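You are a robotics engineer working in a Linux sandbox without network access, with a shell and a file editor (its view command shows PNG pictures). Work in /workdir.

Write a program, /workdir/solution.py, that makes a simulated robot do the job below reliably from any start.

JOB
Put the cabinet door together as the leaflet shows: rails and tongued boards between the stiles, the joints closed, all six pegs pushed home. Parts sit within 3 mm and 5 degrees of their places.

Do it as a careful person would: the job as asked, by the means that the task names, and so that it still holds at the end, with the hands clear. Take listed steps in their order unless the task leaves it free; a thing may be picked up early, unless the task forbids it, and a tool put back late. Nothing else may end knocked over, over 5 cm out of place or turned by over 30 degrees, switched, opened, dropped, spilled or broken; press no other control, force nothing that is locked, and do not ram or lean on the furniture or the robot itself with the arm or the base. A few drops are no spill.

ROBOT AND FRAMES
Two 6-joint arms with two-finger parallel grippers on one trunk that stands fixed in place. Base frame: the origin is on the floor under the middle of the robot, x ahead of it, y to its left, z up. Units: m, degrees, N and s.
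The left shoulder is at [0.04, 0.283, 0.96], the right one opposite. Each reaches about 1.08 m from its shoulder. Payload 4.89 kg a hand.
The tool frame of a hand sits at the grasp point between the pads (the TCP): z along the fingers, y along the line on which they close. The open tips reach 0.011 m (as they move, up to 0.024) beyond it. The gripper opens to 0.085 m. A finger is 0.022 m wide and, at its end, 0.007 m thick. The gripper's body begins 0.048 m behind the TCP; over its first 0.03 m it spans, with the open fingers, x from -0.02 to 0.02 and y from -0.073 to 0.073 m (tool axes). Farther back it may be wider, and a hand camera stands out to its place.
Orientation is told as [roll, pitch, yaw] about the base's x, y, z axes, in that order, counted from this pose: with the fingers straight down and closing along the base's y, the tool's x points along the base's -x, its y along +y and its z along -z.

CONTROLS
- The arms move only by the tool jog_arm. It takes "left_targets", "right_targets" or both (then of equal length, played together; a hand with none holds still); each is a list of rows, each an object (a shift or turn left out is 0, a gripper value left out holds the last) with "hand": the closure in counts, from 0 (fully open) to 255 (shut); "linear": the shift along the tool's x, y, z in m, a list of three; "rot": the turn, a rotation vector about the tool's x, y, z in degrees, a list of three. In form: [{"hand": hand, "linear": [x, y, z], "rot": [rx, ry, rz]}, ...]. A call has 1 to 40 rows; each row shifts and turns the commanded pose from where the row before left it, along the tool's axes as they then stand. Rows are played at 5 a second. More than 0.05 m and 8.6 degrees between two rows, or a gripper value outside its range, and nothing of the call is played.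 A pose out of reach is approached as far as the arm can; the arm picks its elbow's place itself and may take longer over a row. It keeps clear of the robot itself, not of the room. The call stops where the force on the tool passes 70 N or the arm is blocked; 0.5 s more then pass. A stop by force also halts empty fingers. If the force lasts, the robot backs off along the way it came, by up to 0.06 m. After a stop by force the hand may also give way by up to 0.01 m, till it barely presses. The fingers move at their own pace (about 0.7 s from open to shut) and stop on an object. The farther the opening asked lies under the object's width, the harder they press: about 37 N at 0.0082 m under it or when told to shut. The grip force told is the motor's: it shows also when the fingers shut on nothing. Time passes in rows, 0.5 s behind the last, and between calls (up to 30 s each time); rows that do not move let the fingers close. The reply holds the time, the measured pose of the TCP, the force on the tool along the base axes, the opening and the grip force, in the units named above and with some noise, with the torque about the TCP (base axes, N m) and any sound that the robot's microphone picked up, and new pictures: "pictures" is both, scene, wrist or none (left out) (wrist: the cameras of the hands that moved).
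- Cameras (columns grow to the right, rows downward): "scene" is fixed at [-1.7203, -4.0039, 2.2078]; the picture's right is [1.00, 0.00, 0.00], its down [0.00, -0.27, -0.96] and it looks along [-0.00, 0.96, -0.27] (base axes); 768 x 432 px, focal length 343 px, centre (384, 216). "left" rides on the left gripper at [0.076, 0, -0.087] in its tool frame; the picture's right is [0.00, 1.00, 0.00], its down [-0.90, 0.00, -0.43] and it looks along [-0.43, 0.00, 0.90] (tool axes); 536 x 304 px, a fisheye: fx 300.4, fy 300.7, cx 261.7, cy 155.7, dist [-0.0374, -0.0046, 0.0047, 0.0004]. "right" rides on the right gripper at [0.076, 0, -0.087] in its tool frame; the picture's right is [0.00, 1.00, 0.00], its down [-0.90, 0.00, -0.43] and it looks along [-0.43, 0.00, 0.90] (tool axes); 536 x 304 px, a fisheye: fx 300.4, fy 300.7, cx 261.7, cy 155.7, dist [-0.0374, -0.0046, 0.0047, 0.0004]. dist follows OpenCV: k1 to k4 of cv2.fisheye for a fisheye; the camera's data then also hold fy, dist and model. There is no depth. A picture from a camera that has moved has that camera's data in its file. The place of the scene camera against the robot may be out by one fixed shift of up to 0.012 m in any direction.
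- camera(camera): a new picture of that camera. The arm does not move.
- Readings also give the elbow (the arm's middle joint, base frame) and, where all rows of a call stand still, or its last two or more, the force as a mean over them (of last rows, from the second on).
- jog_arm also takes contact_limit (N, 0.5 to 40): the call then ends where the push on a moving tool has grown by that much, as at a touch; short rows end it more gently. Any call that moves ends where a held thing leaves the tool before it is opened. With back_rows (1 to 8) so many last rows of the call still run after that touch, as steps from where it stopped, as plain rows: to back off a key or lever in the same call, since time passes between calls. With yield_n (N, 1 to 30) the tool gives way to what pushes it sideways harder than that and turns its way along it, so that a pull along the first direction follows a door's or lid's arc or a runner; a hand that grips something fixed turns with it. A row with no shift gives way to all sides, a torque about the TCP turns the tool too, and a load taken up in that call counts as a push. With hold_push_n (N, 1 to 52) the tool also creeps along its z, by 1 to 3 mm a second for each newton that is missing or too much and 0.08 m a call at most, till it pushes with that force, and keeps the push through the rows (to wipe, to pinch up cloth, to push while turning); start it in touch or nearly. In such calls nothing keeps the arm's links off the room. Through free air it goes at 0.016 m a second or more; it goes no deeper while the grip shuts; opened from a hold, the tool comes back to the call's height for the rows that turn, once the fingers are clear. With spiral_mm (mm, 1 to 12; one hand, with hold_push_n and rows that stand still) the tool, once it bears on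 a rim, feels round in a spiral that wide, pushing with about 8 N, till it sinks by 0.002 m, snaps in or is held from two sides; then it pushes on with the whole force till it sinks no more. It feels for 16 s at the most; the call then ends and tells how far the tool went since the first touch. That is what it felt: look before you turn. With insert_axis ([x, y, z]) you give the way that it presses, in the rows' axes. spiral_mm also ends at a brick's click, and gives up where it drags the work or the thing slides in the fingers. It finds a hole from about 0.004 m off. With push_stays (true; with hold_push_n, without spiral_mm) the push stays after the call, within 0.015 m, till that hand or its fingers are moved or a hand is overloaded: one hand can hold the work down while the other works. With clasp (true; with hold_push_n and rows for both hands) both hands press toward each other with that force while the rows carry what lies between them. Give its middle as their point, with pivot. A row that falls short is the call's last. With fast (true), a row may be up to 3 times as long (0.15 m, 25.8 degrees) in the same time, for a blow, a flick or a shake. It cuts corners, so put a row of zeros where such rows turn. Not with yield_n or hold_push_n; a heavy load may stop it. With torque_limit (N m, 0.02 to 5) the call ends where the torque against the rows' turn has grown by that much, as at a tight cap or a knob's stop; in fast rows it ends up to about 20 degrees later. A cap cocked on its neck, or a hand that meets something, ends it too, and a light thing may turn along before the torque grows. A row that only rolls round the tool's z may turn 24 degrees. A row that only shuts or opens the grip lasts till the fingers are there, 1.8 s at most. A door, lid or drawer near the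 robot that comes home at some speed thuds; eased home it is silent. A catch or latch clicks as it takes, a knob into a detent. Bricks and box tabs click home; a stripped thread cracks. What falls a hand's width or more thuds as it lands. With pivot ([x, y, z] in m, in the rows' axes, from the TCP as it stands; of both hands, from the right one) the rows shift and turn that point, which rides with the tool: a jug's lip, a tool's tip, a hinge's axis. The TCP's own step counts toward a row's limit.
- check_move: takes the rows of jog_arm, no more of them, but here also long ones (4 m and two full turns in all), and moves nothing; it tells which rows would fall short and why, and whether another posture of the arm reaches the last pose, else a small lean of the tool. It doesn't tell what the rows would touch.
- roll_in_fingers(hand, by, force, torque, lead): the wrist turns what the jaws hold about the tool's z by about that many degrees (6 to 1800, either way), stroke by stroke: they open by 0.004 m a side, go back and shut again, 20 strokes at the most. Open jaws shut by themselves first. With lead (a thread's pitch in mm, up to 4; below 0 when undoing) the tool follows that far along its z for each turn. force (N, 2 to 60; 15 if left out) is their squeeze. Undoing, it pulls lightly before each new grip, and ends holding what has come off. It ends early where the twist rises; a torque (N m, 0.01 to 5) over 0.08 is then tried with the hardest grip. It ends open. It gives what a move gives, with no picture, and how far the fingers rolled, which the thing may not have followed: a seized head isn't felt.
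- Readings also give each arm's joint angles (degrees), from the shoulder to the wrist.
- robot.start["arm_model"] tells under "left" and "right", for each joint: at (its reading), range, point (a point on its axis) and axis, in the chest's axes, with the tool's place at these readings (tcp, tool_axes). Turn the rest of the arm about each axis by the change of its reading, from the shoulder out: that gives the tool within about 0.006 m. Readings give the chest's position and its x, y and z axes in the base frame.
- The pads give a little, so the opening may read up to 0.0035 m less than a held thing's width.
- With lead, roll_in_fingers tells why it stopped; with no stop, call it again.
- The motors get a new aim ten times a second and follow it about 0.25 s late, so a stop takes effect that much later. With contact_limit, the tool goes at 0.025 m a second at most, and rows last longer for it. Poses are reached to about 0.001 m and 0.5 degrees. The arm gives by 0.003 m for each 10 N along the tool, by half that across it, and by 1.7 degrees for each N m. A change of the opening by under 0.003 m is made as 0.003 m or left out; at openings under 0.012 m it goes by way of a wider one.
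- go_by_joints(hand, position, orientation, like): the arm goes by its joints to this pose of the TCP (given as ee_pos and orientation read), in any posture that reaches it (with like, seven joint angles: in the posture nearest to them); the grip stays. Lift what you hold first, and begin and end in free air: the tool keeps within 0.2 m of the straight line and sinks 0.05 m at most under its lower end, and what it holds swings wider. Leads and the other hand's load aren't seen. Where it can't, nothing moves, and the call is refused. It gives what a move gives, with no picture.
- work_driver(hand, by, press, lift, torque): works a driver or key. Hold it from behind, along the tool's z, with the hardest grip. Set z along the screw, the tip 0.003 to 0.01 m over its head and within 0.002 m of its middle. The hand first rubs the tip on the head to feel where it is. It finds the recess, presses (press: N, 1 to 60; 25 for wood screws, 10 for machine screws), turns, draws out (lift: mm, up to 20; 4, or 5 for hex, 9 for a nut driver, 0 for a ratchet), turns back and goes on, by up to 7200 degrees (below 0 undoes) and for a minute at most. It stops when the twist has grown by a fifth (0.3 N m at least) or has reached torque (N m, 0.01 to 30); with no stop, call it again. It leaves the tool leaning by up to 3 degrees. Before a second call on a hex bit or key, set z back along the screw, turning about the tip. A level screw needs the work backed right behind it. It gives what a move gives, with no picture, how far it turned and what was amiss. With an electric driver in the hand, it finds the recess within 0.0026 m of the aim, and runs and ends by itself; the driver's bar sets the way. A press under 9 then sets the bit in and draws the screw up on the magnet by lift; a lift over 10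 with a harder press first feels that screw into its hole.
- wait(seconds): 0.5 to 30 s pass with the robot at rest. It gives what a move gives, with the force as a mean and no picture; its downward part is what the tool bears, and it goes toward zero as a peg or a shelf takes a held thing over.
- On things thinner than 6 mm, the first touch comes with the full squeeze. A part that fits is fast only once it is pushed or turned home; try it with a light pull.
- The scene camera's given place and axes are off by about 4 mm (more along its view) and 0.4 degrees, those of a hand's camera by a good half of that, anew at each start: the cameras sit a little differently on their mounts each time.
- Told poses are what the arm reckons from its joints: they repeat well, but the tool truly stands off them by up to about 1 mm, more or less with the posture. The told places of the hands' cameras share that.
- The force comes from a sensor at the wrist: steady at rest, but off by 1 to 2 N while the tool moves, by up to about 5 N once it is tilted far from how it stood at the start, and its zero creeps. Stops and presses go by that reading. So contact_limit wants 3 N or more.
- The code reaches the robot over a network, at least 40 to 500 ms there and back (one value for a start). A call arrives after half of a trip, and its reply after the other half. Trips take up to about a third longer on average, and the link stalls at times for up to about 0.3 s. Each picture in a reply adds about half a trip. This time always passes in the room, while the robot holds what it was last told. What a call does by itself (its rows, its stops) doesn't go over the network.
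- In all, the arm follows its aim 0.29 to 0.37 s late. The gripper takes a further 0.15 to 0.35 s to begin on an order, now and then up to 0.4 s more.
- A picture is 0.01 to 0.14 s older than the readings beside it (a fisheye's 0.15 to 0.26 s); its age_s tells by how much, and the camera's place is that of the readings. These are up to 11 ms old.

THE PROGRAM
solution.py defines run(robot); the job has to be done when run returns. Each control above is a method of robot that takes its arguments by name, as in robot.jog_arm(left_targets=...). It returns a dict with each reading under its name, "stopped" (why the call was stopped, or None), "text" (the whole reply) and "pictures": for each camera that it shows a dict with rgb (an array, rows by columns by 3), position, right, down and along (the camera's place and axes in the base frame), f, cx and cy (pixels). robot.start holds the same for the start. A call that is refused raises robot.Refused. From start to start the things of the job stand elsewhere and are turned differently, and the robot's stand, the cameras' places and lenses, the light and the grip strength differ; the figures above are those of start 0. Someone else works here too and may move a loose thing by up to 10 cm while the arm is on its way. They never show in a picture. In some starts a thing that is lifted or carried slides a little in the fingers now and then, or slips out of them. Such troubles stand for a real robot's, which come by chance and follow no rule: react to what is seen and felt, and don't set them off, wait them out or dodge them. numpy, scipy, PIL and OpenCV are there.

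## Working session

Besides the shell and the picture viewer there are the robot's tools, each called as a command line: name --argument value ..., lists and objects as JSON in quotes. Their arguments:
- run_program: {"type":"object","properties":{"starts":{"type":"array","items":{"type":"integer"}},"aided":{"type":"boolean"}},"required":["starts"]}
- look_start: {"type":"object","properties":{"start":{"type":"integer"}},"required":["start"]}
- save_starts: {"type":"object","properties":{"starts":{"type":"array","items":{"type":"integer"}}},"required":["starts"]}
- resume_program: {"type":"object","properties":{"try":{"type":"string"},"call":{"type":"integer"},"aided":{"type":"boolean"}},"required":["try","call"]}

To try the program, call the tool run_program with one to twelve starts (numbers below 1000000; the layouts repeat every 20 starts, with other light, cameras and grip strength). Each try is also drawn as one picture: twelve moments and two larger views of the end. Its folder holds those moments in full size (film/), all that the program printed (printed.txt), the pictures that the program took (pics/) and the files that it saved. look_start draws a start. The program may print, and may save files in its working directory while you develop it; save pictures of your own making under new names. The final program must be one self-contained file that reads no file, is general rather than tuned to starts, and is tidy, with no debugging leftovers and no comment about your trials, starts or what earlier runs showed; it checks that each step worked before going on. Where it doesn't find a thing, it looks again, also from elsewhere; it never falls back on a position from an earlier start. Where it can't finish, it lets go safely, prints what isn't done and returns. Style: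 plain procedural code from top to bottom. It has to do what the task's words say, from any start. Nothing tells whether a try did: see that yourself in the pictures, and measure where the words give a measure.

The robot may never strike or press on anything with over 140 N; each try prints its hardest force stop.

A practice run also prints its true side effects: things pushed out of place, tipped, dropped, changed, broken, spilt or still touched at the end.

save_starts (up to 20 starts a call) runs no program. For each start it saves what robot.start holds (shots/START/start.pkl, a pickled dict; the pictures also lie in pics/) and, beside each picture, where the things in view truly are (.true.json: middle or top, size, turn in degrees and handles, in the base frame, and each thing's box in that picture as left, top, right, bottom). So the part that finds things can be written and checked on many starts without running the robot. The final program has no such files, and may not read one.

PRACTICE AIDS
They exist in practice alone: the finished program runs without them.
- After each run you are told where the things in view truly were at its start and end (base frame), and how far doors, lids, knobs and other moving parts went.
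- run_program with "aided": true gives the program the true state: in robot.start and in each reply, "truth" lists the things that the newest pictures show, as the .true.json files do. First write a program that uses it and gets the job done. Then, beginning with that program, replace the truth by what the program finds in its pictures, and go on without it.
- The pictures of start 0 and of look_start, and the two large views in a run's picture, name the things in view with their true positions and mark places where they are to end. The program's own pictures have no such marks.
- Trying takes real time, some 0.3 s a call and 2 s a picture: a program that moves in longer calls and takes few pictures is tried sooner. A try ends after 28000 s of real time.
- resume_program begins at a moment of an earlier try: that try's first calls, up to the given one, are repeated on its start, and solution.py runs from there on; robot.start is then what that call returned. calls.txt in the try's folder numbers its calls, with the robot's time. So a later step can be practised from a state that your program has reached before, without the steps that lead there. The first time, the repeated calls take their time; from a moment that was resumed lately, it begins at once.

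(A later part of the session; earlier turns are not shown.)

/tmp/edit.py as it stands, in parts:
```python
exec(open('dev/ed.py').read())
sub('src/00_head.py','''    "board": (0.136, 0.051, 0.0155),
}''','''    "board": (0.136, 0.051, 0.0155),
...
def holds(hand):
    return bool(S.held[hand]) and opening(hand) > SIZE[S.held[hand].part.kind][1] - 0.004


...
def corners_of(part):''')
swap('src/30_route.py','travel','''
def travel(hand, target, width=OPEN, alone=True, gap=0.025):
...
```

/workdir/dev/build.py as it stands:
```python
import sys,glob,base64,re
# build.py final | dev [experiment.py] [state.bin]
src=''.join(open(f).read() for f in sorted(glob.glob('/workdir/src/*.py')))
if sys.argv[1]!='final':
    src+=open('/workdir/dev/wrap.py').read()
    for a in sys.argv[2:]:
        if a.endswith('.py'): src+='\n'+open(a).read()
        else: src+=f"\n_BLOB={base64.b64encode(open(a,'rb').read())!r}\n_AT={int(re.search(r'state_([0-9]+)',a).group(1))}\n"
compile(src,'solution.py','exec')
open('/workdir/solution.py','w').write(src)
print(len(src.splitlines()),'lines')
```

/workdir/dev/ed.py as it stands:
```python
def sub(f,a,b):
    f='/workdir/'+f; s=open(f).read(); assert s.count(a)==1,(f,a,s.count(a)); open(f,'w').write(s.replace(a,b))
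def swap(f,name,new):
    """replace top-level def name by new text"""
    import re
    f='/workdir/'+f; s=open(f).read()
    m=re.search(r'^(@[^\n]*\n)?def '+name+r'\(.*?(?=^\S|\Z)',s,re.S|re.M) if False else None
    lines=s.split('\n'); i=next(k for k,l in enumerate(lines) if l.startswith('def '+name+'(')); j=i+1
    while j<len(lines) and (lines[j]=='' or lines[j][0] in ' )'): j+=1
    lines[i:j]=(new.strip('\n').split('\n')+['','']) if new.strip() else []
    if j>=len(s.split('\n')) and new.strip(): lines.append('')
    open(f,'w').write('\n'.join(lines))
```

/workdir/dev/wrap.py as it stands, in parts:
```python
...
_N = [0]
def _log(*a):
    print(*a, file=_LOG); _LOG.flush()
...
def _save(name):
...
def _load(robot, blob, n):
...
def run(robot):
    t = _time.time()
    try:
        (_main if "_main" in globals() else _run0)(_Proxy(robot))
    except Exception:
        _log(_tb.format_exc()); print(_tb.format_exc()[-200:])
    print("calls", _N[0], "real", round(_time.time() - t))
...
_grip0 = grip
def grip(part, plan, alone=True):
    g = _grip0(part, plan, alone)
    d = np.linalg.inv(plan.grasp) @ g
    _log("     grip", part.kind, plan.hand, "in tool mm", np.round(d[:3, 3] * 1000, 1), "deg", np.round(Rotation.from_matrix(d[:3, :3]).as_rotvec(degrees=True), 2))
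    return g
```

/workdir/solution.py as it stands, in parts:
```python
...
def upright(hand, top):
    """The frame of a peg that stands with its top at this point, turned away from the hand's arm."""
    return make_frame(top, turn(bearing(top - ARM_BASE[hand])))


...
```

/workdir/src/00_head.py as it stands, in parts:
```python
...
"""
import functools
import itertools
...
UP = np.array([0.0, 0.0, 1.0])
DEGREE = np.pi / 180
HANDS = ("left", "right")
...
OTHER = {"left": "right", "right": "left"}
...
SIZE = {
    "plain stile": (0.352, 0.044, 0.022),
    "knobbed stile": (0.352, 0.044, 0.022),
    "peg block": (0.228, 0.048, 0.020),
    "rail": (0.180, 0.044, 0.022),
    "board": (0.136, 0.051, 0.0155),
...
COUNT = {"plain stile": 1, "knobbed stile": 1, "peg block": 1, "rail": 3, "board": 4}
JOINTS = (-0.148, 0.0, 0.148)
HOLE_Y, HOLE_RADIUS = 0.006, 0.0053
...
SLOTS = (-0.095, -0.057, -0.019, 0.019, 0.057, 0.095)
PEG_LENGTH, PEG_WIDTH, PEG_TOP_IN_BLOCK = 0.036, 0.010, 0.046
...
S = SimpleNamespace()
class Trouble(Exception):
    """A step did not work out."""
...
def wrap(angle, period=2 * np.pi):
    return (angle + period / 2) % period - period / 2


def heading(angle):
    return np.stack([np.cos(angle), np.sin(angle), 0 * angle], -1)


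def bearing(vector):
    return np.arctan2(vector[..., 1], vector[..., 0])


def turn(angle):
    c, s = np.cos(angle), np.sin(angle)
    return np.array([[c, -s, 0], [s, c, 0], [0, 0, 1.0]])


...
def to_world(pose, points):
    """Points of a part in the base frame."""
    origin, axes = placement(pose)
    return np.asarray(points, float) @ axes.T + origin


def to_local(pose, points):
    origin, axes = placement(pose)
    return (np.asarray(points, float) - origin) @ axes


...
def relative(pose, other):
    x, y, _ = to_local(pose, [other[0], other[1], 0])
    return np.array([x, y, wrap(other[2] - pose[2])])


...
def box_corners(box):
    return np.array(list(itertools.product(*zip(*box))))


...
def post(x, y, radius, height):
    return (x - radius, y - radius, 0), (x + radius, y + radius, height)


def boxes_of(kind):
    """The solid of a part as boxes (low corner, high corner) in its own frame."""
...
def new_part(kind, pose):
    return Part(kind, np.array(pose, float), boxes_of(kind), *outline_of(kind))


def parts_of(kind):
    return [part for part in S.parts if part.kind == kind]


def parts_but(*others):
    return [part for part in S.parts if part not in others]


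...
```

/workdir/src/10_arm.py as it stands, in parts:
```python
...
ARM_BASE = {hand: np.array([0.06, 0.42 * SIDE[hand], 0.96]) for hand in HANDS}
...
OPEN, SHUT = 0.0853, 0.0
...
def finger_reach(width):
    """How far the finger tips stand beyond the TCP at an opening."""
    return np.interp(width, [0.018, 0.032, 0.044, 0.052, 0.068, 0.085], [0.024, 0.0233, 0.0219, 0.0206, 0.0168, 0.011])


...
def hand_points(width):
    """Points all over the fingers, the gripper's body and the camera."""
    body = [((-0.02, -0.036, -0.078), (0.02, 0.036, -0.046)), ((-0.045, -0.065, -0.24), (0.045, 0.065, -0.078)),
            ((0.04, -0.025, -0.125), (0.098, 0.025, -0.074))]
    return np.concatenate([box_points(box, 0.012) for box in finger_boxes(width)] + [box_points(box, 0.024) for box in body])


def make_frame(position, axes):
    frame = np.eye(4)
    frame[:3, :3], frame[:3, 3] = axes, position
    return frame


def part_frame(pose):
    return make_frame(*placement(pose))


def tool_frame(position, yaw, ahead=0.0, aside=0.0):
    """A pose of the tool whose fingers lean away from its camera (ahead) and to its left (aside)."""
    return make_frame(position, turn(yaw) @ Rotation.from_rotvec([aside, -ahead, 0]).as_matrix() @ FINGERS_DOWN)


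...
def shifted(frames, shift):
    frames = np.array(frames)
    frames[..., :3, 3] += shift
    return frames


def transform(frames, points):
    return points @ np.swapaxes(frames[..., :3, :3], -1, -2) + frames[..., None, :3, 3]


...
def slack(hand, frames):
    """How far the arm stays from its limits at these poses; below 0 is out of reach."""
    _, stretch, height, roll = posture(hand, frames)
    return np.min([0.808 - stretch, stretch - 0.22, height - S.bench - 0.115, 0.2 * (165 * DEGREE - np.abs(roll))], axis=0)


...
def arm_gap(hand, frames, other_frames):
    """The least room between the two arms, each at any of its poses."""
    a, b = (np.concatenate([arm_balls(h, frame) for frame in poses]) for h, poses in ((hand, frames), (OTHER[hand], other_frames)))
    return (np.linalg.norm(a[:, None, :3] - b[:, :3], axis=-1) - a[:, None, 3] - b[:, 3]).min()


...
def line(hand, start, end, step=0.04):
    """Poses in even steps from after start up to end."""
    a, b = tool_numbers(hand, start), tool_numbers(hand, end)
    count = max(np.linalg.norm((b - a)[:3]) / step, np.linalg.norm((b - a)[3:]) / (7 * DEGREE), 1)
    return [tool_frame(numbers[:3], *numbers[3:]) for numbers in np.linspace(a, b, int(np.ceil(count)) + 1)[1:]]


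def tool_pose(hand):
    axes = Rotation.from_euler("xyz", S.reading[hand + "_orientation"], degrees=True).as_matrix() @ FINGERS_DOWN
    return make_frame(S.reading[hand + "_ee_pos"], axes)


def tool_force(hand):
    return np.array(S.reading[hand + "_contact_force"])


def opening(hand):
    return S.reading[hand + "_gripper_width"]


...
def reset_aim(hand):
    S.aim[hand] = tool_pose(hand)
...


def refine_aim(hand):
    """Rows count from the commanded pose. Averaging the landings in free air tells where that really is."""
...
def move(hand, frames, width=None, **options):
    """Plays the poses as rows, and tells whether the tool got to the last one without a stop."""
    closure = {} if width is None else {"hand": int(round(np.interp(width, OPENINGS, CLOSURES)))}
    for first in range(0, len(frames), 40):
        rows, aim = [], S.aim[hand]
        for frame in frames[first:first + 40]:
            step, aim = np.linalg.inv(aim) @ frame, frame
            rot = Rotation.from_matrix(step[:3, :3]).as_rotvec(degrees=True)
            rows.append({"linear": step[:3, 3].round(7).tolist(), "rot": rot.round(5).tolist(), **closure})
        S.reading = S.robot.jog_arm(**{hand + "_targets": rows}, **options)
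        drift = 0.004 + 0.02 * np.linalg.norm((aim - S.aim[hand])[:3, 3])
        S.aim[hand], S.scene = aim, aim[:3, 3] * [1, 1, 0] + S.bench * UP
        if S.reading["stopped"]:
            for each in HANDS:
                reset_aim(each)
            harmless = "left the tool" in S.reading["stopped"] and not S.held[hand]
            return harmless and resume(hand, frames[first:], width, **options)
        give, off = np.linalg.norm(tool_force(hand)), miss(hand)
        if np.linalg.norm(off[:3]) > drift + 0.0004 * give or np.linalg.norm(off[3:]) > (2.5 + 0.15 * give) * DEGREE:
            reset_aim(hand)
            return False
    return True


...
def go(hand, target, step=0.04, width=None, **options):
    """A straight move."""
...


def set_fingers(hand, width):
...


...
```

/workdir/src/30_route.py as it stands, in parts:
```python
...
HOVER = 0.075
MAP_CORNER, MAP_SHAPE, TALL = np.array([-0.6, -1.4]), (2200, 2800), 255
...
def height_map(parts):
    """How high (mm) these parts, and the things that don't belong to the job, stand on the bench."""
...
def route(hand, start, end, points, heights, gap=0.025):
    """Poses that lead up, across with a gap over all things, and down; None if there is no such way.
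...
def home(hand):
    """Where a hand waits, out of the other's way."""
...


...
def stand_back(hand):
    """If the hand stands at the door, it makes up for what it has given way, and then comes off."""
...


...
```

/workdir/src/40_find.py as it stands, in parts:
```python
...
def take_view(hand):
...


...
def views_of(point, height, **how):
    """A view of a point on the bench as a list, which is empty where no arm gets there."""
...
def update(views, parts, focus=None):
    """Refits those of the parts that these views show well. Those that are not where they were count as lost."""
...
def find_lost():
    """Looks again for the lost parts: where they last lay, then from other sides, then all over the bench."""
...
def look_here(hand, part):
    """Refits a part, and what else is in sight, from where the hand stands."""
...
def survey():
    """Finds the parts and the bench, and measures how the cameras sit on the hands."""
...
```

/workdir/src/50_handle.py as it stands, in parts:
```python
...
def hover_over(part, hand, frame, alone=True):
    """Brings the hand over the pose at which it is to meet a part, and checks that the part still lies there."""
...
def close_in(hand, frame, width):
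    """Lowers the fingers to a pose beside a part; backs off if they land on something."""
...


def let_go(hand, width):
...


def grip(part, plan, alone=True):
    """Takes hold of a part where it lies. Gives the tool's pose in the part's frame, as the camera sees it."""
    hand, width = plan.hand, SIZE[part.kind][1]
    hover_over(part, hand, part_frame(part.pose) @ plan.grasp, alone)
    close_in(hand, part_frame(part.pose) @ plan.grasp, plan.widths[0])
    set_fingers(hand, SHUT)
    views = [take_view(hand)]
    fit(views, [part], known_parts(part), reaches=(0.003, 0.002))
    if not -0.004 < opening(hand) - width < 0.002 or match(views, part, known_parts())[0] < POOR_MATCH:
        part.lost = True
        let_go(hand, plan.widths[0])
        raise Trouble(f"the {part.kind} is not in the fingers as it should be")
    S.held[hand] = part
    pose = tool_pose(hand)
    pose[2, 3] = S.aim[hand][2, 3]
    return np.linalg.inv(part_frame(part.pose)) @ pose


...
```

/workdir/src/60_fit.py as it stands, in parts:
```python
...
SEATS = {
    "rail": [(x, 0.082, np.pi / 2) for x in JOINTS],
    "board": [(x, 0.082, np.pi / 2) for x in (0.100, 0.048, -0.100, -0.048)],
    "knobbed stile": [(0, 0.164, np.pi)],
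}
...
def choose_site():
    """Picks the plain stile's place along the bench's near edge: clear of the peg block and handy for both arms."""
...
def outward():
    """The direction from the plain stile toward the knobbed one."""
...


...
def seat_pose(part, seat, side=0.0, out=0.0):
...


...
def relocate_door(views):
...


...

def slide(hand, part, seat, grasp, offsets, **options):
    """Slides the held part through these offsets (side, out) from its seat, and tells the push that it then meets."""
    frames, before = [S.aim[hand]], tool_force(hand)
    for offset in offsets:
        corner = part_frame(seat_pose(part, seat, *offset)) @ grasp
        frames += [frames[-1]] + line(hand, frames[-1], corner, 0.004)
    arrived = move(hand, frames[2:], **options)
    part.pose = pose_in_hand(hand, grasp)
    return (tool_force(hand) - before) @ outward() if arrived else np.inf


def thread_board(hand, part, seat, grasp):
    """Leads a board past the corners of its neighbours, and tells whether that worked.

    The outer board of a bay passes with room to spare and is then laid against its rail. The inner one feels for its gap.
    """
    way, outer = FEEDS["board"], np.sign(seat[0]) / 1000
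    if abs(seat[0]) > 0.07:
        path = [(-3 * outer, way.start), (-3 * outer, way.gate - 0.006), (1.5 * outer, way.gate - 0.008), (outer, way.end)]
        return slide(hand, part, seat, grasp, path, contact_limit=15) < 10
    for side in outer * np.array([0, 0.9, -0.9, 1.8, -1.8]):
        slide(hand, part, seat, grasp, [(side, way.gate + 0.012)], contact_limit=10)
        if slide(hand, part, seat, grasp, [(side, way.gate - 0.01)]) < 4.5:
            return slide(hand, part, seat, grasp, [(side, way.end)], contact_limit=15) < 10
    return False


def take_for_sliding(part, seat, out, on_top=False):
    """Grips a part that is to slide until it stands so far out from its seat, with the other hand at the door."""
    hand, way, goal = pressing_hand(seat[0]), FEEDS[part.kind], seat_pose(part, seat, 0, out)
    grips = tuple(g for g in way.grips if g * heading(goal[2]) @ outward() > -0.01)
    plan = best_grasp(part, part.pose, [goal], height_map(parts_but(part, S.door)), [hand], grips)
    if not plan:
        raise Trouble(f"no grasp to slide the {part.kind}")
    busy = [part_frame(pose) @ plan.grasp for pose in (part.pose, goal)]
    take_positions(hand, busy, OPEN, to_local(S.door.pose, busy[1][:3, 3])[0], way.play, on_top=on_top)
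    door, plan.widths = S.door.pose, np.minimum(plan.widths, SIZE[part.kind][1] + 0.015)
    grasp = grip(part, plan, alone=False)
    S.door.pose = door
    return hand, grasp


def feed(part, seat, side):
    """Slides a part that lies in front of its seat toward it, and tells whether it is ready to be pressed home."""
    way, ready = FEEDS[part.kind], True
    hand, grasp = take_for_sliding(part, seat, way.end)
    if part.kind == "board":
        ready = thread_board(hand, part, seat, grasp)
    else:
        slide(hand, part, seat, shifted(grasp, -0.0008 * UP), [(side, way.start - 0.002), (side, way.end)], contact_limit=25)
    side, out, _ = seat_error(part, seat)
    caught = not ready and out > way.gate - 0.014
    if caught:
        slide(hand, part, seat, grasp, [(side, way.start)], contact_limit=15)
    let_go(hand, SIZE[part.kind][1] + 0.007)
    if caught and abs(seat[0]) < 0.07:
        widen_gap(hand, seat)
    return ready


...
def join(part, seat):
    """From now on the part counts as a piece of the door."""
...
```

```bash
cd /workdir && python3 - <<'EOF'
s=open('/tmp/edit.py').read()
i=s.index("swap('src/30_route.py','travel'")
s=s[:i]+'''
swap('src/30_route.py','travel',"""
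def way_to(hand, target):
    stand_back(hand)
    held = S.held[hand]
    points, heights = (held.points, height_map(parts_but(held.part))) if held else (hand_points(OPEN), height_map(S.parts))
    frames = route(hand, S.aim[hand], target, points, heights)
    if frames is None:
        raise Trouble(f"there is no way for the {hand} hand")
    return frames


def follow(hand, frames, width):
    held = S.held[hand]
    arrived = move(hand, frames, None if held else width)
    if held and not holds(hand):
        raise Trouble(f"the {held.part.kind} slipped out of the fingers")
    if not arrived:
        raise Trouble(f"the {hand} hand did not get through")
    refine_aim(hand)


def travel(hand, target, width=OPEN, alone=True):
    \\"\\"\\"Takes a hand through the air, with what it holds. The other one goes home first, unless both work together and have room.\\"\\"\\"
    frames, other = way_to(hand, target), [S.aim[OTHER[hand]]]
    if alone or arm_gap(hand, frames, other) < min(arm_gap(hand, [S.aim[hand]], other), 0.003):
        park(OTHER[hand])
    follow(hand, frames + [target], width)
""")
swap('src/30_route.py','park',"""
def park(hand):
    if np.linalg.norm((S.aim[hand] - home(hand))[:3, 3]) > 0.03:
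        follow(hand, way_to(hand, home(hand)), OPEN)
""")
'''
exec(s)
sub('src/00_head.py','x, y, _ = to_local(pose, [other[0], other[1], 0])','x, y, _ = to_local(pose[:3], [other[0], other[1], 0])')
sub('src/50_handle.py','''    S.held[hand] = part
    pose = tool_pose(hand)
    pose[2, 3] = S.aim[hand][2, 3]
    return np.linalg.inv(part_frame(part.pose)) @ pose
''','''    pose = tool_pose(hand)
    pose[2, 3] = S.aim[hand][2, 3]
    take_hold(hand, part, np.linalg.inv(part_frame(part.pose)) @ pose)
''')
sub('src/50_handle.py','''"""Takes hold of a part where it lies. Gives the tool's pose in the part's frame, as the camera sees it."""''','''"""Takes hold of a part where it lies, and sees how it sits in the fingers."""''')
swap('src/50_handle.py','carry','''
def lay_down(hand, pose, width):
    """Carries the held part to a pose and lets go of it, unless it lands on something. Tells whether it did let go."""
    part, target = S.held[hand].part, part_frame(pose) @ S.held[hand].grasp
    travel(hand, shifted(target, 0.025 * UP))
    go(hand, target, 0.003, contact_limit=9)
    if S.aim[hand][2, 3] - target[2, 3] > 0.008 and holds(hand):
        return False
    part.pose = pose
    let_go(hand, width)
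    set_fingers(hand, OPEN)
    look_here(hand, part)
    return True


def carry(part, plan):
    """Lifts a part and lays it down at the plan's goal. If something is in the way there, it goes back."""
    grip(part, plan)
    if not lay_down(plan.hand, plan.goal, plan.widths[1]):
        lay_down(plan.hand, part.pose, plan.widths[0])
        S.scene = to_world(plan.goal, [0, 0, 0])
        raise Trouble(f"something lies where the {part.kind} should go")
''')
swap('src/50_handle.py','pose_in_hand','''
def pose_in_hand(hand):
    frame = tool_pose(hand) @ np.linalg.inv(S.held[hand].grasp)
    return np.array([*frame[:2, 3], bearing(frame[:3, 0])])
''')
swap('src/60_fit.py','slide','''
def slide(hand, seat, offsets, sag=0.0, **options):
    """Slides the held part through these offsets (side, out) from its seat, and tells the push that it then meets."""
    held, frames, before = S.held[hand], [S.aim[hand]], tool_force(hand)
    for offset in offsets:
        corner = shifted(part_frame(seat_pose(held.part, seat, *offset)) @ held.grasp, -sag * UP)
        frames += [frames[-1]] + line(hand, frames[-1], corner, 0.004)
    arrived = move(hand, frames[2:], **options)
    held.part.pose = pose_in_hand(hand)
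    return (tool_force(hand) - before) @ outward() if arrived else np.inf
''')
f='src/60_fit.py'
t=open(f).read()
t=t.replace('slide(hand, part, seat, shifted(grasp, -0.0008 * UP), [(side, way.start - 0.002), (side, way.end)], contact_limit=25)','slide(hand, seat, [(side, way.start - 0.002), (side, way.end)], 0.0008, contact_limit=25)')
t=t.replace('slide(hand, part, seat, grasp, ','slide(hand, seat, ').replace('thread_board(hand, part, seat, grasp)','thread_board(hand, seat)').replace('hand, grasp = take_for_sliding','hand = take_for_sliding')
t=t.replace('''    grasp = grip(part, plan, alone=False)
    S.door.pose = door
    return hand, grasp''','''    grip(part, plan, alone=False)
    S.door.pose = door
    return hand''')
open(f,'w').write(t)
sub('dev/wrap.py','''    g = _grip0(part, plan, alone)
''','''    _grip0(part, plan, alone); g = S.held[plan.hand].grasp
''')
EOF
cat > src/70_pegs.py <<'EOF'
# ---------------------------------------------------------------- pegs

PEG_HOLES = [(x, y) for y in (HOLE_Y, 0.164 - HOLE_Y) for x in JOINTS]
STILE_TOP, HOLE_DEPTH, PEG_OPENING = 0.022, 0.019, 0.021


def standing(top, yaw):
    """The frame of a peg that stands with its top at this point."""
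    axes = turn(yaw) @ [[0, 0, -1], [0, 1, 0], [1, 0, 0]]
    return make_frame(top - axes @ [PEG_LENGTH / 2, 0, PEG_WIDTH / 2], axes)


def peg_grasp(lean):
    """The tool's pose, in a peg's frame, that takes it by its top end with the fingers so far off its axis."""
    frame = tool_frame(np.zeros(3), 0, lean)
    frame[:3, 3] = -0.007 * UP - frame[:3, 2] * (finger_reach(PEG_WIDTH) - 0.006)
    return np.linalg.inv(standing(np.zeros(3), 0)) @ frame


def over_peg(hand, top, grasp):
    """The tool's pose at a standing peg, turned away from its arm."""
    return standing(top, bearing(top - ARM_BASE[hand])) @ grasp


def slot_top(slot):
    return to_world(parts_of("peg block")[0].pose, [slot, 0, PEG_TOP_IN_BLOCK])


def hole_top(hole, depth):
    """Where the top of a peg is that sits so deep in a hole."""
    return to_world(S.door.pose, [*hole, STILE_TOP + PEG_LENGTH - depth])


def plan_peg(hole):
    """The hand, the slot and the grasp with which a peg gets to this hole most nearly upright."""
    for lean in np.arange(0, 45, 5) * DEGREE:
        grasp, options = peg_grasp(lean), []
        for hand, slot in itertools.product(HANDS, S.slots):
            frames = np.array([over_peg(hand, top, grasp) for top in (slot_top(slot), hole_top(hole, 0))])
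            room = min(slack(hand, frames).min(), slack(hand, shifted(frames, HOVER * UP)).min())
            options.append((min(room, 0.03), -np.linalg.norm(slot_top(slot) - hole_top(hole, 0)), hand, slot))
        room, _, hand, slot = max(options)
        if room > 0.008:
            return hand, slot, grasp
    raise Trouble("no arm gets from the pegs to the hole")


def draw_peg(hole):
    """Draws a peg for this hole out of the block."""
    block, (hand, slot, grasp) = parts_of("peg block")[0], plan_peg(hole)
    hover_over(block, hand, over_peg(hand, slot_top(slot), grasp))
    close_in(hand, over_peg(hand, slot_top(slot), grasp), PEG_OPENING)
    set_fingers(hand, SHUT)
    if abs(opening(hand) - PEG_WIDTH) > 0.003:
        let_go(hand, PEG_OPENING)
        raise Trouble("the fingers missed the peg")
    S.slots.remove(slot)
    block.boxes = boxes_of("peg block")[:1] + [post(x, 0, 0.006, PEG_TOP_IN_BLOCK) for x in S.slots]
    take_hold(hand, new_part("peg", (*slot_top(slot)[:2], 0)), grasp)
    follow(hand, line(hand, S.aim[hand], shifted(S.aim[hand], 0.02 * UP), 0.004), None)


def start_peg(hand, hole):
    """Takes the held peg to a hole and sets it in."""
    grasp = S.held[hand].grasp
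    travel(hand, over_peg(hand, hole_top(hole, -0.03), grasp))
    relocate_door([take_view(hand)])
    reset_aim(hand)
    follow(hand, line(hand, S.aim[hand], over_peg(hand, hole_top(hole, -0.003), grasp), 0.006), None)
    down = (-UP @ S.aim[hand][:3, :3]).tolist()
    S.reading = S.robot.jog_arm(**{hand + "_targets": [{}] * 3}, hold_push_n=15, spiral_mm=4, insert_axis=down)
    reset_aim(hand)
    depth = over_peg(hand, hole_top(hole, 0), grasp)[2, 3] - S.aim[hand][2, 3]
    if depth < 0.006 or not holds(hand):
        follow(hand, line(hand, S.aim[hand], shifted(S.aim[hand], 0.03 * UP), 0.006), None)
        raise Trouble("the peg did not find its hole")
    S.depths[hole] = depth
    S.door.boxes.append(post(*hole, 0.006, STILE_TOP + PEG_LENGTH - depth))
    let_go(hand, PEG_OPENING)


def press_peg(hole):
    """Pushes a peg down with the shut finger tips, and feels how deep it then sits."""
    top, options = hole_top(hole, S.depths[hole]), []
    for lean, hand in itertools.product(np.arange(0, 35, 5) * DEGREE, sorted(HANDS, key=lambda h: np.linalg.norm(top - S.aim[h][:3, 3]))):
        frame = tool_frame(top, bearing(top - ARM_BASE[hand]), lean)
        frame[:3, 3] -= frame[:3, 2] * (finger_reach(SHUT) + 0.004 * np.sin(lean))
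        options.append((min(slack(hand, frame), slack(hand, shifted(frame, HOVER * UP)), 0.01), hand, frame))
    _, hand, frame = max(options, key=lambda option: option[0])
    travel(hand, shifted(frame, 0.012 * UP), SHUT)
    idle, push, depth, arrived = tool_force(hand), 0, 0, True
    while arrived and push < 46 and depth < 0.045:
        depth += 0.00045 * (50 - push)
        arrived = go(hand, shifted(frame, -depth * UP), 0.004)
        push = (tool_force(hand) - idle) @ UP
    S.depths[hole] += frame[2, 3] - tool_pose(hand)[2, 3]
    go(hand, shifted(frame, 0.03 * UP), 0.008)


def set_peg(hole):
    """Puts a peg into a hole and pushes it home."""
    if hole not in S.depths:
        if not any(S.held.values()):
            draw_peg(hole)
        start_peg(max(HANDS, key=holds), hole)
    press_peg(hole)
    if abs(S.depths[hole] - HOLE_DEPTH) > 0.002:
        raise Trouble("the peg is not home")


EOF
cat > src/90_run.py <<'EOF'
# ---------------------------------------------------------------- the job

def begin(robot):
    S.robot, S.reading = robot, robot.start
    S.bench, S.mount = 0.74, {hand: np.zeros(6) for hand in HANDS}
    S.aim, S.doubt, S.held, S.backing = {}, {}, {hand: None for hand in HANDS}, None
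    for hand in HANDS:
        reset_aim(hand)
    S.ahead = bearing(S.aim["left"][:3, 3] + S.aim["right"][:3, 3])
    S.hub, S.middle = (depth * heading(S.ahead) + S.bench * UP for depth in (0.6, 0.82))
    S.obstacles = np.zeros(MAP_SHAPE, np.uint8)
    S.parts = [new_part(kind, (0, 0, 0)) for kind in SIZE for _ in range(COUNT[kind])]
    for part in S.parts:
        part.lost = True
    S.door = parts_of("plain stile")[0]
    S.steps = [(kind, seat) for kind in SEATS for seat in SEATS[kind]]
    S.slots, S.holes, S.depths = list(SLOTS), list(PEG_HOLES), {}


def free_hands(keep=()):
    """Notes what has slipped, sets down what is still held unless it is of a kind to keep, and takes the hands off the door."""
    for hand, held in S.held.items():
        if held and not (holds(hand) and held.part.kind in keep):
            held.part.pose, held.part.lost = pose_in_hand(hand), True
            S.parts = parts_but(held.part) + [held.part]
            if holds(hand):
                height = transform(S.aim[hand], held.points)[:, 2].min() - S.bench
                go(hand, shifted(S.aim[hand], -height * UP), 0.004, contact_limit=7)
                let_go(hand, opening(hand) + 0.01)
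            S.held[hand] = None
        stand_back(hand)


def attempt(step, *details):
    """Does a step. After trouble it frees the hands, looks the place over, finds what is missing and tries again."""
    scene = None
    for tries_left in range(7, -1, -1):
        try:
            if scene is not None:
                free_hands(keep=["peg"])
                update(views_of(scene, 0.3), S.parts)
            find_lost()
            return step(*details)
        except Trouble as trouble:
            if not tries_left:
                raise
            print(f"{trouble}; trying again")
            scene = S.scene


def assemble():
    survey()
    choose_site()
    attempt(lay_stile)
    while S.steps:
        kind, seat = S.steps[0]
        attempt(fit_part, kind, seat)
        S.steps.pop(0)
        if kind == "board" and abs(seat[0]) < 0.07:
            attempt(square_rails)
    while S.holes:
        attempt(set_peg, S.holes[0])
        S.holes.pop(0)


def run(robot):
    begin(robot)
    try:
        assemble()
        print("The door is together, and all six pegs are home.")
    except (Trouble, robot.Refused) as trouble:
        kinds = [kind for kind, _ in S.steps] + ["peg"] * len(S.holes)
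        print(f"Stopped: {trouble}. Not fitted:", ", ".join(f"{kinds.count(kind)} x {kind}" for kind in dict.fromkeys(kinds)))
        free_hands()
    for hand in HANDS:
        with contextlib.suppress(Trouble):
            park(hand)
EOF
sed -i 's/^import functools/import contextlib\nimport functools/' src/00_head.py
cat >> dev/wrap.py <<'EOF'
_att0 = attempt
def attempt(step, *details):
    if _N[0] > _SAVED[0] and not any(S.held.values()): _save(step.__name__ + "_" + (str(details[0]).split()[0].strip("(,") if details else "")); _SAVED[0] = _N[0]
    return _att0(step, *details)
_SAVED = [0]
_pp0 = press_peg
def press_peg(hole):
    d = S.depths[hole]; _pp0(hole); _log("     peg depth %.1f -> %.1f" % (d * 1000, S.depths[hole] * 1000))
def print(*a, **k):
    import builtins
    if k or "trying again" not in str(a[0]): builtins.print(*a, **k)
def _resume():
    _b, _s, _c = begin, survey, choose_site
    def b(robot): _load(robot, _BLOB, _AT); S.holes = getattr(S, "holes", list(PEG_HOLES)); S.depths = getattr(S, "depths", {}); _SAVED[0] = _AT
    globals().update(begin=b, survey=lambda: None, choose_site=lambda: None)
    if len(_pk.loads(_z.decompress(_b64.b64decode(_BLOB)))["steps"]) < 8: globals().update(lay_stile=lambda: None)
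EOF
python3 - <<'EOF'
exec(open('/workdir/dev/ed.py').read())
sub('dev/wrap.py','''    t = _time.time()
    try:''','''    t = _time.time()
    if "_BLOB" in globals(): _resume()
    try:''')
EOF
python3 dev/build.py dev runs/027_start1/state_0533_knobbed.bin; python3 -c "
exec(open('dev/lib.py').read())
S.bench=0.74
print(standing(np.zeros(3),0)@peg_grasp(0.2)); print(transform(standing(np.zeros(3),0),box_corners(boxes_of('peg')[0])))"; grep -n "grasp" src/60_fit.py
```

```text
1849 lines
[[-0.9801  0.      0.1987 -0.0036]
 [ 0.      1.      0.      0.    ]
 [-0.1987  0.     -0.9801  0.0106]
 [ 0.      0.      0.      1.    ]]
[[ 0.005 -0.005 -0.036]
 [-0.005 -0.005 -0.036]
 [ 0.005  0.005 -0.036]
 [-0.005  0.005 -0.036]
 [ 0.005 -0.005  0.   ]
 [-0.005 -0.005  0.   ]
 [ 0.005  0.005  0.   ]
 [-0.005  0.005  0.   ]]
179:        corner = shifted(part_frame(seat_pose(held.part, seat, *offset)) @ held.grasp, -sag * UP)
206:    plan = best_grasp(part, part.pose, [goal], height_map(parts_but(part, S.door)), [hand], grips)
208:        raise Trouble(f"no grasp to slide the {part.kind}")
209:    busy = [part_frame(pose) @ plan.grasp for pose in (part.pose, goal)]
```

resume_program --try "027_start1" --call 533

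```text
start 1: the program ran to its end; ended at 1623 s after 101 calls; force stops 1, the hardest at 70 N; side effects: none; picture: runs/028_start1/film.png
truly, at the start (base frame, m): plain door stile middle [0.877, -0.043, 0.751], turned 119.0 degrees; knobbed door stile middle [0.685, -0.029, 0.764], turned -83.0 degrees; door rail middle [0.878, 0.207, 0.751], turned -103.0 degrees; door rail middle [0.929, 0.312, 0.751], turned -91.0 degrees; door rail middle [0.93, 0.392, 0.751], turned -83.0 degrees; tongued board middle [0.709, -0.27, 0.749], turned -91.0 degrees; tongued board middle [0.747, -0.396, 0.749], turned -69.0 degrees; tongued board middle [0.895, -0.263, 0.749], turned -96.0 degrees; tongued board middle [0.957, -0.389, 0.749], turned -61.0 degrees; door peg middle [0.701, 0.434, 0.768], turned -93.0 degrees; door peg middle [0.699, 0.396, 0.768], turned -93.0 degrees; door peg middle [0.697, 0.358, 0.768], turned -93.0 degrees; door peg middle [0.695, 0.32, 0.768], turned -93.0 degrees; door peg middle [0.693, 0.282, 0.768], turned -93.0 degrees; door peg middle [0.691, 0.244, 0.768], turned -93.0 degrees; peg block middle [0.696, 0.339, 0.75], turned -93.0 degrees
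truly, at the end (base frame, m): plain door stile middle [0.657, -0.016, 0.751], turned 83.0 degrees; knobbed door stile middle [0.821, -0.034, 0.764], turned 84.0 degrees; door rail middle [0.756, 0.122, 0.751], turned -96.0 degrees; door rail middle [0.739, -0.025, 0.751], turned -96.0 degrees; door rail middle [0.722, -0.172, 0.751], turned -96.0 degrees; tongued board middle [0.733, -0.073, 0.749], turned -97.0 degrees; tongued board middle [0.75, 0.073, 0.749], turned -97.0 degrees; tongued board middle [0.727, -0.124, 0.749], turned -97.0 degrees; tongued board middle [0.744, 0.023, 0.749], turned -97.0 degrees; door peg middle [0.799, -0.18, 0.762], turned -137.0 degrees; door peg middle [0.815, -0.033, 0.761], turned -125.0 degrees; door peg middle [0.832, 0.114, 0.761], turned -110.0 degrees; door peg middle [0.647, -0.164, 0.761], turned -128.0 degrees; door peg middle [0.664, -0.017, 0.761], turned -115.0 degrees; door peg middle [0.68, 0.131, 0.761], turned -105.0 degrees; peg block middle [0.696, 0.339, 0.75], turned -93.0 degrees
The door is together, and all six pegs are home.
calls 634 real 431
```

```bash
cd /workdir && grep -E "press_peg [LR]|peg depth|spiral|TROUBLE|match relocate" runs/028_start1/log.txt | sed "s/{'hold_push.*}//; s/attempt>set_peg>//; s/the left tool went since the first touch//" | tr -d , | cut -c1-200
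```

```text
     match relocate plain stile [0.6575 -0.0216 -95.0423] 0.98 0.35 
544 t=1352 attempt>start_peg L 3  [0.6771 0.125 0.7894] [-0.1 0.0 -25.6] F [0.3 1.3 1.8] w 0.0097 g44  [': [0.0 0.0002 -0.0162]' 'stopped in row 3 (left hand): it sank and bears again or is held from 
548 t=1361 press_peg>press_peg L 9  [0.6776 0.1252 0.8021] [0.0 -0.3 -25.6] F [-9.9 5.0 46.6] w 0.0 g34  
549 t=1364 press_peg>press_peg L 7  [0.6758 0.1259 0.8323] [-0.1 0.0 -25.6] F [0.6 0.8 -0.7] w 0.0 g31  
     peg depth 19.4 -> 19.7
     match relocate plain stile [0.6578 -0.0216 -95.0383] 0.98 0.57 
559 t=1403 attempt>start_peg L 3  [0.6672 -0.0194 0.7895] [0.2 -0.5 -36.2] F [2.0 -1.0 7.7] w 0.0097 g44  [': [0.0038 0.0025 -0.0165]']
563 t=1412 press_peg>press_peg L 8  [0.6645 -0.0227 0.8018] [0.6 -0.2 -36.1] F [-11.6 8.1 44.4] w 0.0 g32  
564 t=1413 press_peg>press_peg L 1  [0.6645 -0.0226 0.8018] [0.4 -0.4 -36.3] F [-12.9 7.4 50.7] w 0.0 g31  
565 t=1416 press_peg>press_peg L 7  [0.6637 -0.0219 0.8326] [0.1 0.0 -36.3] F [0.8 0.9 -0.8] w 0.0 g31  
     peg depth 19.3 -> 20.0
     match relocate plain stile [0.663 -0.0189 -95.8834] 0.99 0.28 
575 t=1445 attempt>start_peg L 3  [0.6535 -0.1681 0.7896] [-0.2 -0.2 -44.4] F [0.9 1.5 1.6] w 0.0097 g44  [': [-0.0006 -0.002 -0.019]' 'stopped in row 3 (left hand): it sank and bears again or is held
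579 t=1454 press_peg>press_peg L 9  [0.6545 -0.1678 0.8021] [0.0 -0.3 -44.8] F [-8.4 6.6 41.4] w 0.0 g34  
580 t=1456 press_peg>press_peg L 4  [0.6528 -0.166 0.8105] [0.0 0.4 -44.8] F [1.3 1.4 -0.4] w 0.0 g32  
     peg depth 19.2 -> 19.7
     match relocate plain stile [0.6622 -0.019 -95.9995] 0.99 0.34 
590 t=1484 attempt>start_peg L 3  [0.8342 0.1118 0.7892] [0.2 -0.2 -21.8] F [1.4 0.9 1.4] w 0.0097 g44  [': [-0.0007 0.0002 -0.0173]' 'stopped in row 3 (left hand): it sank and bears again or is held 
594 t=1492 press_peg>press_peg L 9  [0.8354 0.1116 0.8022] [0.2 -0.1 -21.8] F [-10.3 4.3 41.1] w 0.0 g34  
595 t=1494 press_peg>press_peg L 4  [0.8347 0.1121 0.8105] [-0.1 0.3 -21.3] F [0.9 0.9 -0.6] w 0.0 g33  
     peg depth 19.6 -> 19.6
     match relocate plain stile [0.6625 -0.0188 -95.9073] 0.94 0.40 
605 t=1534 attempt>start_peg L 3  [0.8149 -0.0372 0.7989] [-0.3 -0.9 -31.0] F [3.0 -4.1 6.8] w 0.0097 g44  [': [-0.0046 -0.0021 -0.007]']
609 t=1543 press_peg>press_peg L 8  [0.8204 -0.0349 0.803] [-0.1 -0.1 -31.0] F [-1.5 3.3 22.9] w 0.0 g33  
610 t=1545 press_peg>press_peg L 3  [0.8206 -0.0352 0.8017] [0.0 -0.3 -31.1] F [-4.0 6.3 39.8] w 0.0 g33  
611 t=1547 press_peg>press_peg L 6  [0.8184 -0.0353 0.8178] [-0.1 0.3 -31.0] F [1.1 0.9 -0.4] w 0.0 g33  
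     peg depth 9.9 -> 20.1
     match relocate plain stile [0.6592 -0.019 -96.7471] 0.97 0.31 
621 t=1590 attempt>start_peg L 3  [0.796 -0.1772 0.8005] [-0.1 -15.2 -38.8] F [-4.8 -0.9 6.9] w 0.0097 g44  [': [0.0006 0.0051 -0.0058]']
626 t=1606 press_peg>press_peg R 9  [0.8001 -0.185 0.8113] [-0.2 -0.6 17.8] F [-7.0 -3.0 36.6] w 0.0 g35  
627 t=1607 press_peg>press_peg R 5  [0.7993 -0.1852 0.8046] [-0.1 -0.2 17.8] F [-1.4 -3.4 4.0] w 0.0   ['stops so far: 1 the hardest at 70 N' 'stopped in row 1 (right hand): the force on the tool pass
     peg depth 7.7 -> 10.5
  !! TROUBLE assemble>attempt>attempt>set_peg the peg is not home
631 t=1615 press_peg>press_peg R 9  [0.7984 -0.1794 0.8036] [-0.1 0.1 17.9] F [-9.7 -1.9 28.8] w 0.0 g34  ['stops so far: 1 the hardest at 70 N']
632 t=1617 press_peg>press_peg R 3  [0.7982 -0.1792 0.8032] [-0.2 -0.2 18.0] F [-15.4 -2.0 46.1] w 0.0 g34  ['stops so far: 1 the hardest at 70 N']
633 t=1619 press_peg>press_peg R 5  [0.7984 -0.1806 0.8178] [0.4 0.1 17.9] F [-1.4 -0.9 -1.2] w 0.0 g33  ['stops so far: 1 the hardest at 70 N']
     peg depth 10.5 -> 18.6
```

```bash
cd /workdir && python3 - <<'EOF'
exec(open('/workdir/dev/ed.py').read())
sub('src/10_arm.py','drift + 0.0004 * give','drift + 0.0006 * give')
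swap('src/70_pegs.py','start_peg','''
def held_top(hand):
    """Where the top of the held peg is."""
    return transform(tool_pose(hand) @ np.linalg.inv(S.held[hand].grasp), np.array([[PEG_LENGTH / 2, 0, PEG_WIDTH / 2]]))[0]


def start_peg(hand, hole):
    """Takes the held peg to a hole and sets it in. If it lands on the rim, the hand feels for the hole."""
    grasp = S.held[hand].grasp
    travel(hand, over_peg(hand, hole_top(hole, -0.03), grasp))
    relocate_door([take_view(hand)])
    reset_aim(hand)
    follow(hand, line(hand, S.aim[hand], over_peg(hand, hole_top(hole, -0.004), grasp), 0.006), None)
    go(hand, over_peg(hand, hole_top(hole, HOLE_DEPTH - 0.002), grasp), 0.002, contact_limit=20)
    if holds(hand) and held_top(hand)[2] > hole_top(hole, 0.003)[2]:
        down = (-UP @ S.aim[hand][:3, :3]).tolist()
        S.reading = S.robot.jog_arm(**{hand + "_targets": [{}] * 3}, hold_push_n=15, spiral_mm=4, insert_axis=down)
        reset_aim(hand)
    offset = held_top(hand) - hole_top(hole, 0)
    if offset[2] > -0.003 or not holds(hand):
        follow(hand, line(hand, S.aim[hand], shifted(S.aim[hand], 0.03 * UP), 0.006), None)
        raise Trouble("the peg did not find its hole")
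    S.depths[hole], S.door.pose = -offset[2], S.door.pose + [*offset[:2], 0]
    S.door.boxes.append(post(*hole, 0.006, STILE_TOP + PEG_LENGTH + offset[2]))
    let_go(hand, PEG_OPENING)
''')
sub('src/70_pegs.py','def press_peg(hole):','def press_peg(hole, force):')
sub('src/70_pegs.py','''    idle, push, depth, arrived = tool_force(hand), 0, 0, True
    while arrived and push < 46 and depth < 0.045:
        depth += 0.00045 * (50 - push)
        arrived = go(hand, shifted(frame, -depth * UP), 0.004)
        push = (tool_force(hand) - idle) @ UP
    S.depths[hole] += frame[2, 3] - tool_pose(hand)[2, 3]
    go(hand, shifted(frame, 0.03 * UP), 0.008)
''','''    idle, push, shift, arrived = tool_force(hand), np.zeros(3), np.zeros(3), True
    while arrived and push[2] < force - 4 and shift[2] > -0.05:
        shift += [0.0002 * push[0], 0.0002 * push[1], -0.00045 * min(force - push[2], 25)]
        arrived = go(hand, shifted(frame, shift), 0.004)
        push = tool_force(hand) - idle
    S.depths[hole] += frame[2, 3] - tool_pose(hand)[2, 3]
    relaxed = shifted(frame, (tool_pose(hand)[2, 3] - frame[2, 3]) * UP)
    move(hand, line(hand, S.aim[hand], relaxed, 0.006) + line(hand, relaxed, shifted(frame, 0.03 * UP), 0.01))
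''')
sub('src/70_pegs.py','''    press_peg(hole)
    if abs''','''    press_peg(hole, 50)
    if S.depths[hole] < HOLE_DEPTH:
        press_peg(hole, 62)
    if abs''')
sub('dev/wrap.py','''def press_peg(hole):
    d = S.depths[hole]; _pp0(hole);''','''def press_peg(hole, f):
    d = S.depths[hole]; _pp0(hole, f);''')
EOF
python3 dev/build.py dev runs/027_start1/state_0533_knobbed.bin
```

```text
1859 lines
```

resume_program --try "027_start1" --call 533

```text
start 1: the program ran to its end; ended at 1581 s after 107 calls; force stops 0; side effects: none; picture: runs/029_start1/film.png
truly, at the start (base frame, m): plain door stile middle [0.877, -0.043, 0.751], turned 119.0 degrees; knobbed door stile middle [0.685, -0.029, 0.764], turned -83.0 degrees; door rail middle [0.878, 0.207, 0.751], turned -103.0 degrees; door rail middle [0.929, 0.312, 0.751], turned -91.0 degrees; door rail middle [0.93, 0.392, 0.751], turned -83.0 degrees; tongued board middle [0.709, -0.27, 0.749], turned -91.0 degrees; tongued board middle [0.747, -0.396, 0.749], turned -69.0 degrees; tongued board middle [0.895, -0.263, 0.749], turned -96.0 degrees; tongued board middle [0.957, -0.389, 0.749], turned -61.0 degrees; door peg middle [0.701, 0.434, 0.768], turned -93.0 degrees; door peg middle [0.699, 0.396, 0.768], turned -93.0 degrees; door peg middle [0.697, 0.358, 0.768], turned -93.0 degrees; door peg middle [0.695, 0.32, 0.768], turned -93.0 degrees; door peg middle [0.693, 0.282, 0.768], turned -93.0 degrees; door peg middle [0.691, 0.244, 0.768], turned -93.0 degrees; peg block middle [0.696, 0.339, 0.75], turned -93.0 degrees
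truly, at the end (base frame, m): plain door stile middle [0.657, -0.022, 0.751], turned 85.0 degrees; knobbed door stile middle [0.821, -0.037, 0.764], turned 85.0 degrees; door rail middle [0.752, 0.118, 0.751], turned -95.0 degrees; door rail middle [0.739, -0.029, 0.751], turned -95.0 degrees; door rail middle [0.726, -0.177, 0.751], turned -95.0 degrees; tongued board middle [0.735, -0.077, 0.749], turned -95.0 degrees; tongued board middle [0.748, 0.07, 0.749], turned -95.0 degrees; tongued board middle [0.73, -0.128, 0.749], turned -95.0 degrees; tongued board middle [0.743, 0.019, 0.749], turned -95.0 degrees; door peg middle [0.803, -0.184, 0.761], turned -134.0 degrees; door peg middle [0.815, -0.036, 0.761], turned -121.0 degrees; door peg middle [0.651, -0.17, 0.761], turned -129.0 degrees; door peg middle [0.663, -0.023, 0.761], turned -117.0 degrees; door peg middle [0.676, 0.125, 0.761], turned -103.0 degrees; peg block middle [0.696, 0.339, 0.75], turned -93.0 degrees
The door is together, and all six pegs are home.
calls 640 real 302
```

```bash
cd /workdir && grep -E "press_peg [LR]|peg depth|start_peg [LR]|TROUBLE|match relocate" runs/029_start1/log.txt | sed "s/{'hold_push.*}/SPIRAL/; s/attempt>set_peg>//; s/the left tool went since the first touch//;s/assemble>attempt>//;s/press_peg>//" | tr -d , | cut -c1-150
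```

```text
     match relocate plain stile [0.6575 -0.0217 -95.022] 0.96 0.35 
544 t=1351 attempt>start_peg L 11 {'contact_limit': 20} [0.6767 0.1251 0.7946] [-0.1 -0.3 -25.6] F [1.1 1.6 4.4] w 0.0097 g44  
548 t=1359 press_peg L 6  [0.6776 0.1249 0.8024] [-0.1 -0.5 -25.3] F [0.3 2.0 11.7] w 0.0 g35  
549 t=1361 press_peg L 3  [0.6777 0.1249 0.8021] [-0.1 -0.6 -25.3] F [-6.2 1.7 35.6] w 0.0 g34  
550 t=1363 press_peg L 2  [0.6775 0.125 0.802] [0.0 -0.9 -25.3] F [-5.1 2.8 49.4] w 0.0 g34  
551 t=1365 press_peg L 8  [0.6763 0.1251 0.8371] [-0.2 -0.2 -25.3] F [1.0 1.2 -0.9] w 0.0 g31  
     peg depth 14.2 -> 19.8
     match relocate plain stile [0.6579 -0.0215 -95.0321] 0.98 0.57 
561 t=1390 attempt>start_peg L 11 {'contact_limit': 20} [0.6638 -0.0222 0.7966] [-0.1 0.1 -36.3] F [-1.7 1.4 10.3] w 0.0097 g43  
565 t=1398 press_peg L 6  [0.6642 -0.0224 0.8041] [0.0 -0.1 -36.3] F [0.1 1.3 10.3] w 0.0 g34  
566 t=1400 press_peg L 3  [0.6641 -0.0226 0.8024] [-0.1 -0.2 -36.3] F [-7.1 3.0 30.2] w 0.0 g34  
567 t=1402 press_peg L 3  [0.6639 -0.0226 0.8022] [0.1 -0.6 -36.3] F [-6.8 5.1 47.5] w 0.0 g34  
568 t=1404 press_peg L 9  [0.6636 -0.0219 0.8396] [-0.1 0.1 -36.3] F [0.6 1.0 -0.8] w 0.0 g31  
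     peg depth 12.2 -> 19.6
     match relocate plain stile [0.6583 -0.0214 -95.0561] 0.99 0.28 
578 t=1430 attempt>start_peg L 11 {'contact_limit': 20} [0.6508 -0.1696 0.7959] [-0.2 -0.3 -45.0] F [-0.7 0.2 7.0] w 0.0097 g44  
582 t=1439 press_peg L 6  [0.6515 -0.1704 0.8026] [-0.2 -0.4 -45.0] F [-0.3 2.1 9.3] w 0.0 g34  
583 t=1441 press_peg L 3  [0.6516 -0.1704 0.8023] [-0.1 -0.2 -45.0] F [-3.3 3.7 29.7] w 0.0 g34  
584 t=1442 press_peg L 3  [0.6515 -0.1706 0.8022] [0.0 -0.5 -45.0] F [-4.6 6.5 45.8] w 0.0 g34  
585 t=1445 press_peg L 9  [0.6518 -0.1693 0.8391] [-0.2 0.2 -45.0] F [0.7 1.3 -0.4] w 0.0 g32  
     peg depth 12.9 -> 19.6
     match relocate plain stile [0.6578 -0.0215 -95.1147] 1.00 0.34 
595 t=1471 attempt>start_peg L 11 {'contact_limit': 20} [0.8288 0.1118 0.7963] [-0.3 -0.3 -22.0] F [-1.3 1.5 6.9] w 0.0097 g44  
599 t=1479 press_peg L 6  [0.8296 0.1114 0.8038] [0.0 0.1 -22.0] F [-1.4 1.7 10.7] w 0.0 g34  
600 t=1481 press_peg L 3  [0.8291 0.1112 0.8023] [0.1 -0.2 -22.0] F [-4.8 1.7 26.2] w 0.0 g33  
601 t=1482 press_peg L 3  [0.829 0.1112 0.8021] [0.2 -0.5 -22.1] F [-7.7 3.4 45.9] w 0.0 g34  
602 t=1485 press_peg L 9  [0.8291 0.112 0.8395] [0.0 0.2 -22.0] F [0.5 1.3 -0.8] w 0.0 g33  
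     peg depth 12.5 -> 19.7
     match relocate plain stile [0.6583 -0.0219 -95.0876] 0.90 0.39 
612 t=1511 attempt>start_peg L 11 {'contact_limit': 20} [0.8157 -0.0365 0.7978] [0.1 -0.3 -31.0] F [0.7 2.2 10.0] w 0.0097 g44  
616 t=1519 press_peg L 5  [0.8163 -0.0364 0.8044] [0.4 -0.1 -30.9] F [1.1 1.0 9.0] w 0.0 g34  
617 t=1520 press_peg L 3  [0.8163 -0.0366 0.8022] [0.4 -0.4 -30.9] F [-1.6 0.8 25.0] w 0.0 g34  
618 t=1522 press_peg L 3  [0.8163 -0.0366 0.8021] [0.5 -0.5 -31.0] F [-7.3 3.7 44.2] w 0.0 g34  
619 t=1524 press_peg L 1  [0.8161 -0.0366 0.8021] [0.6 -0.8 -31.0] F [-3.2 3.2 47.0] w 0.0 g34  
620 t=1526 press_peg L 9  [0.8157 -0.0364 0.8404] [0.3 0.1 -31.0] F [1.1 1.0 -0.2] w 0.0 g33  
     peg depth 11.0 -> 19.7
     match relocate plain stile [0.6584 -0.0209 -95.2132] 0.97 0.30 
630 t=1554 attempt>start_peg L 11 {'contact_limit': 20} [0.7991 -0.1805 0.7996] [0.2 -15.4 -39.1] F [-4.1 4.0 12.6] w 0.0097 g44  
635 t=1569 press_peg R 6  [0.804 -0.1831 0.8087] [-0.3 -0.3 17.6] F [-2.1 -1.3 10.8] w 0.0 g34  
636 t=1570 press_peg R 3  [0.8039 -0.1835 0.8039] [-0.3 -0.4 17.6] F [-5.8 -1.6 23.4] w 0.0 g34  
637 t=1572 press_peg R 3  [0.8032 -0.1826 0.8023] [-0.3 -0.6 17.7] F [-10.5 -1.1 43.0] w 0.0 g33  
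638 t=1574 press_peg R 1  [0.8031 -0.1824 0.8022] [-0.3 -0.9 17.6] F [-5.2 -1.2 46.6] w 0.0 g34  
639 t=1577 press_peg R 10  [0.8031 -0.1839 0.8434] [-0.1 0.0 17.6] F [-0.9 -0.8 -1.4] w 0.0 g31  
     peg depth 8.6 -> 19.6
```

```bash
cd /workdir && python3 dev/build.py dev
```

```text
1856 lines
```

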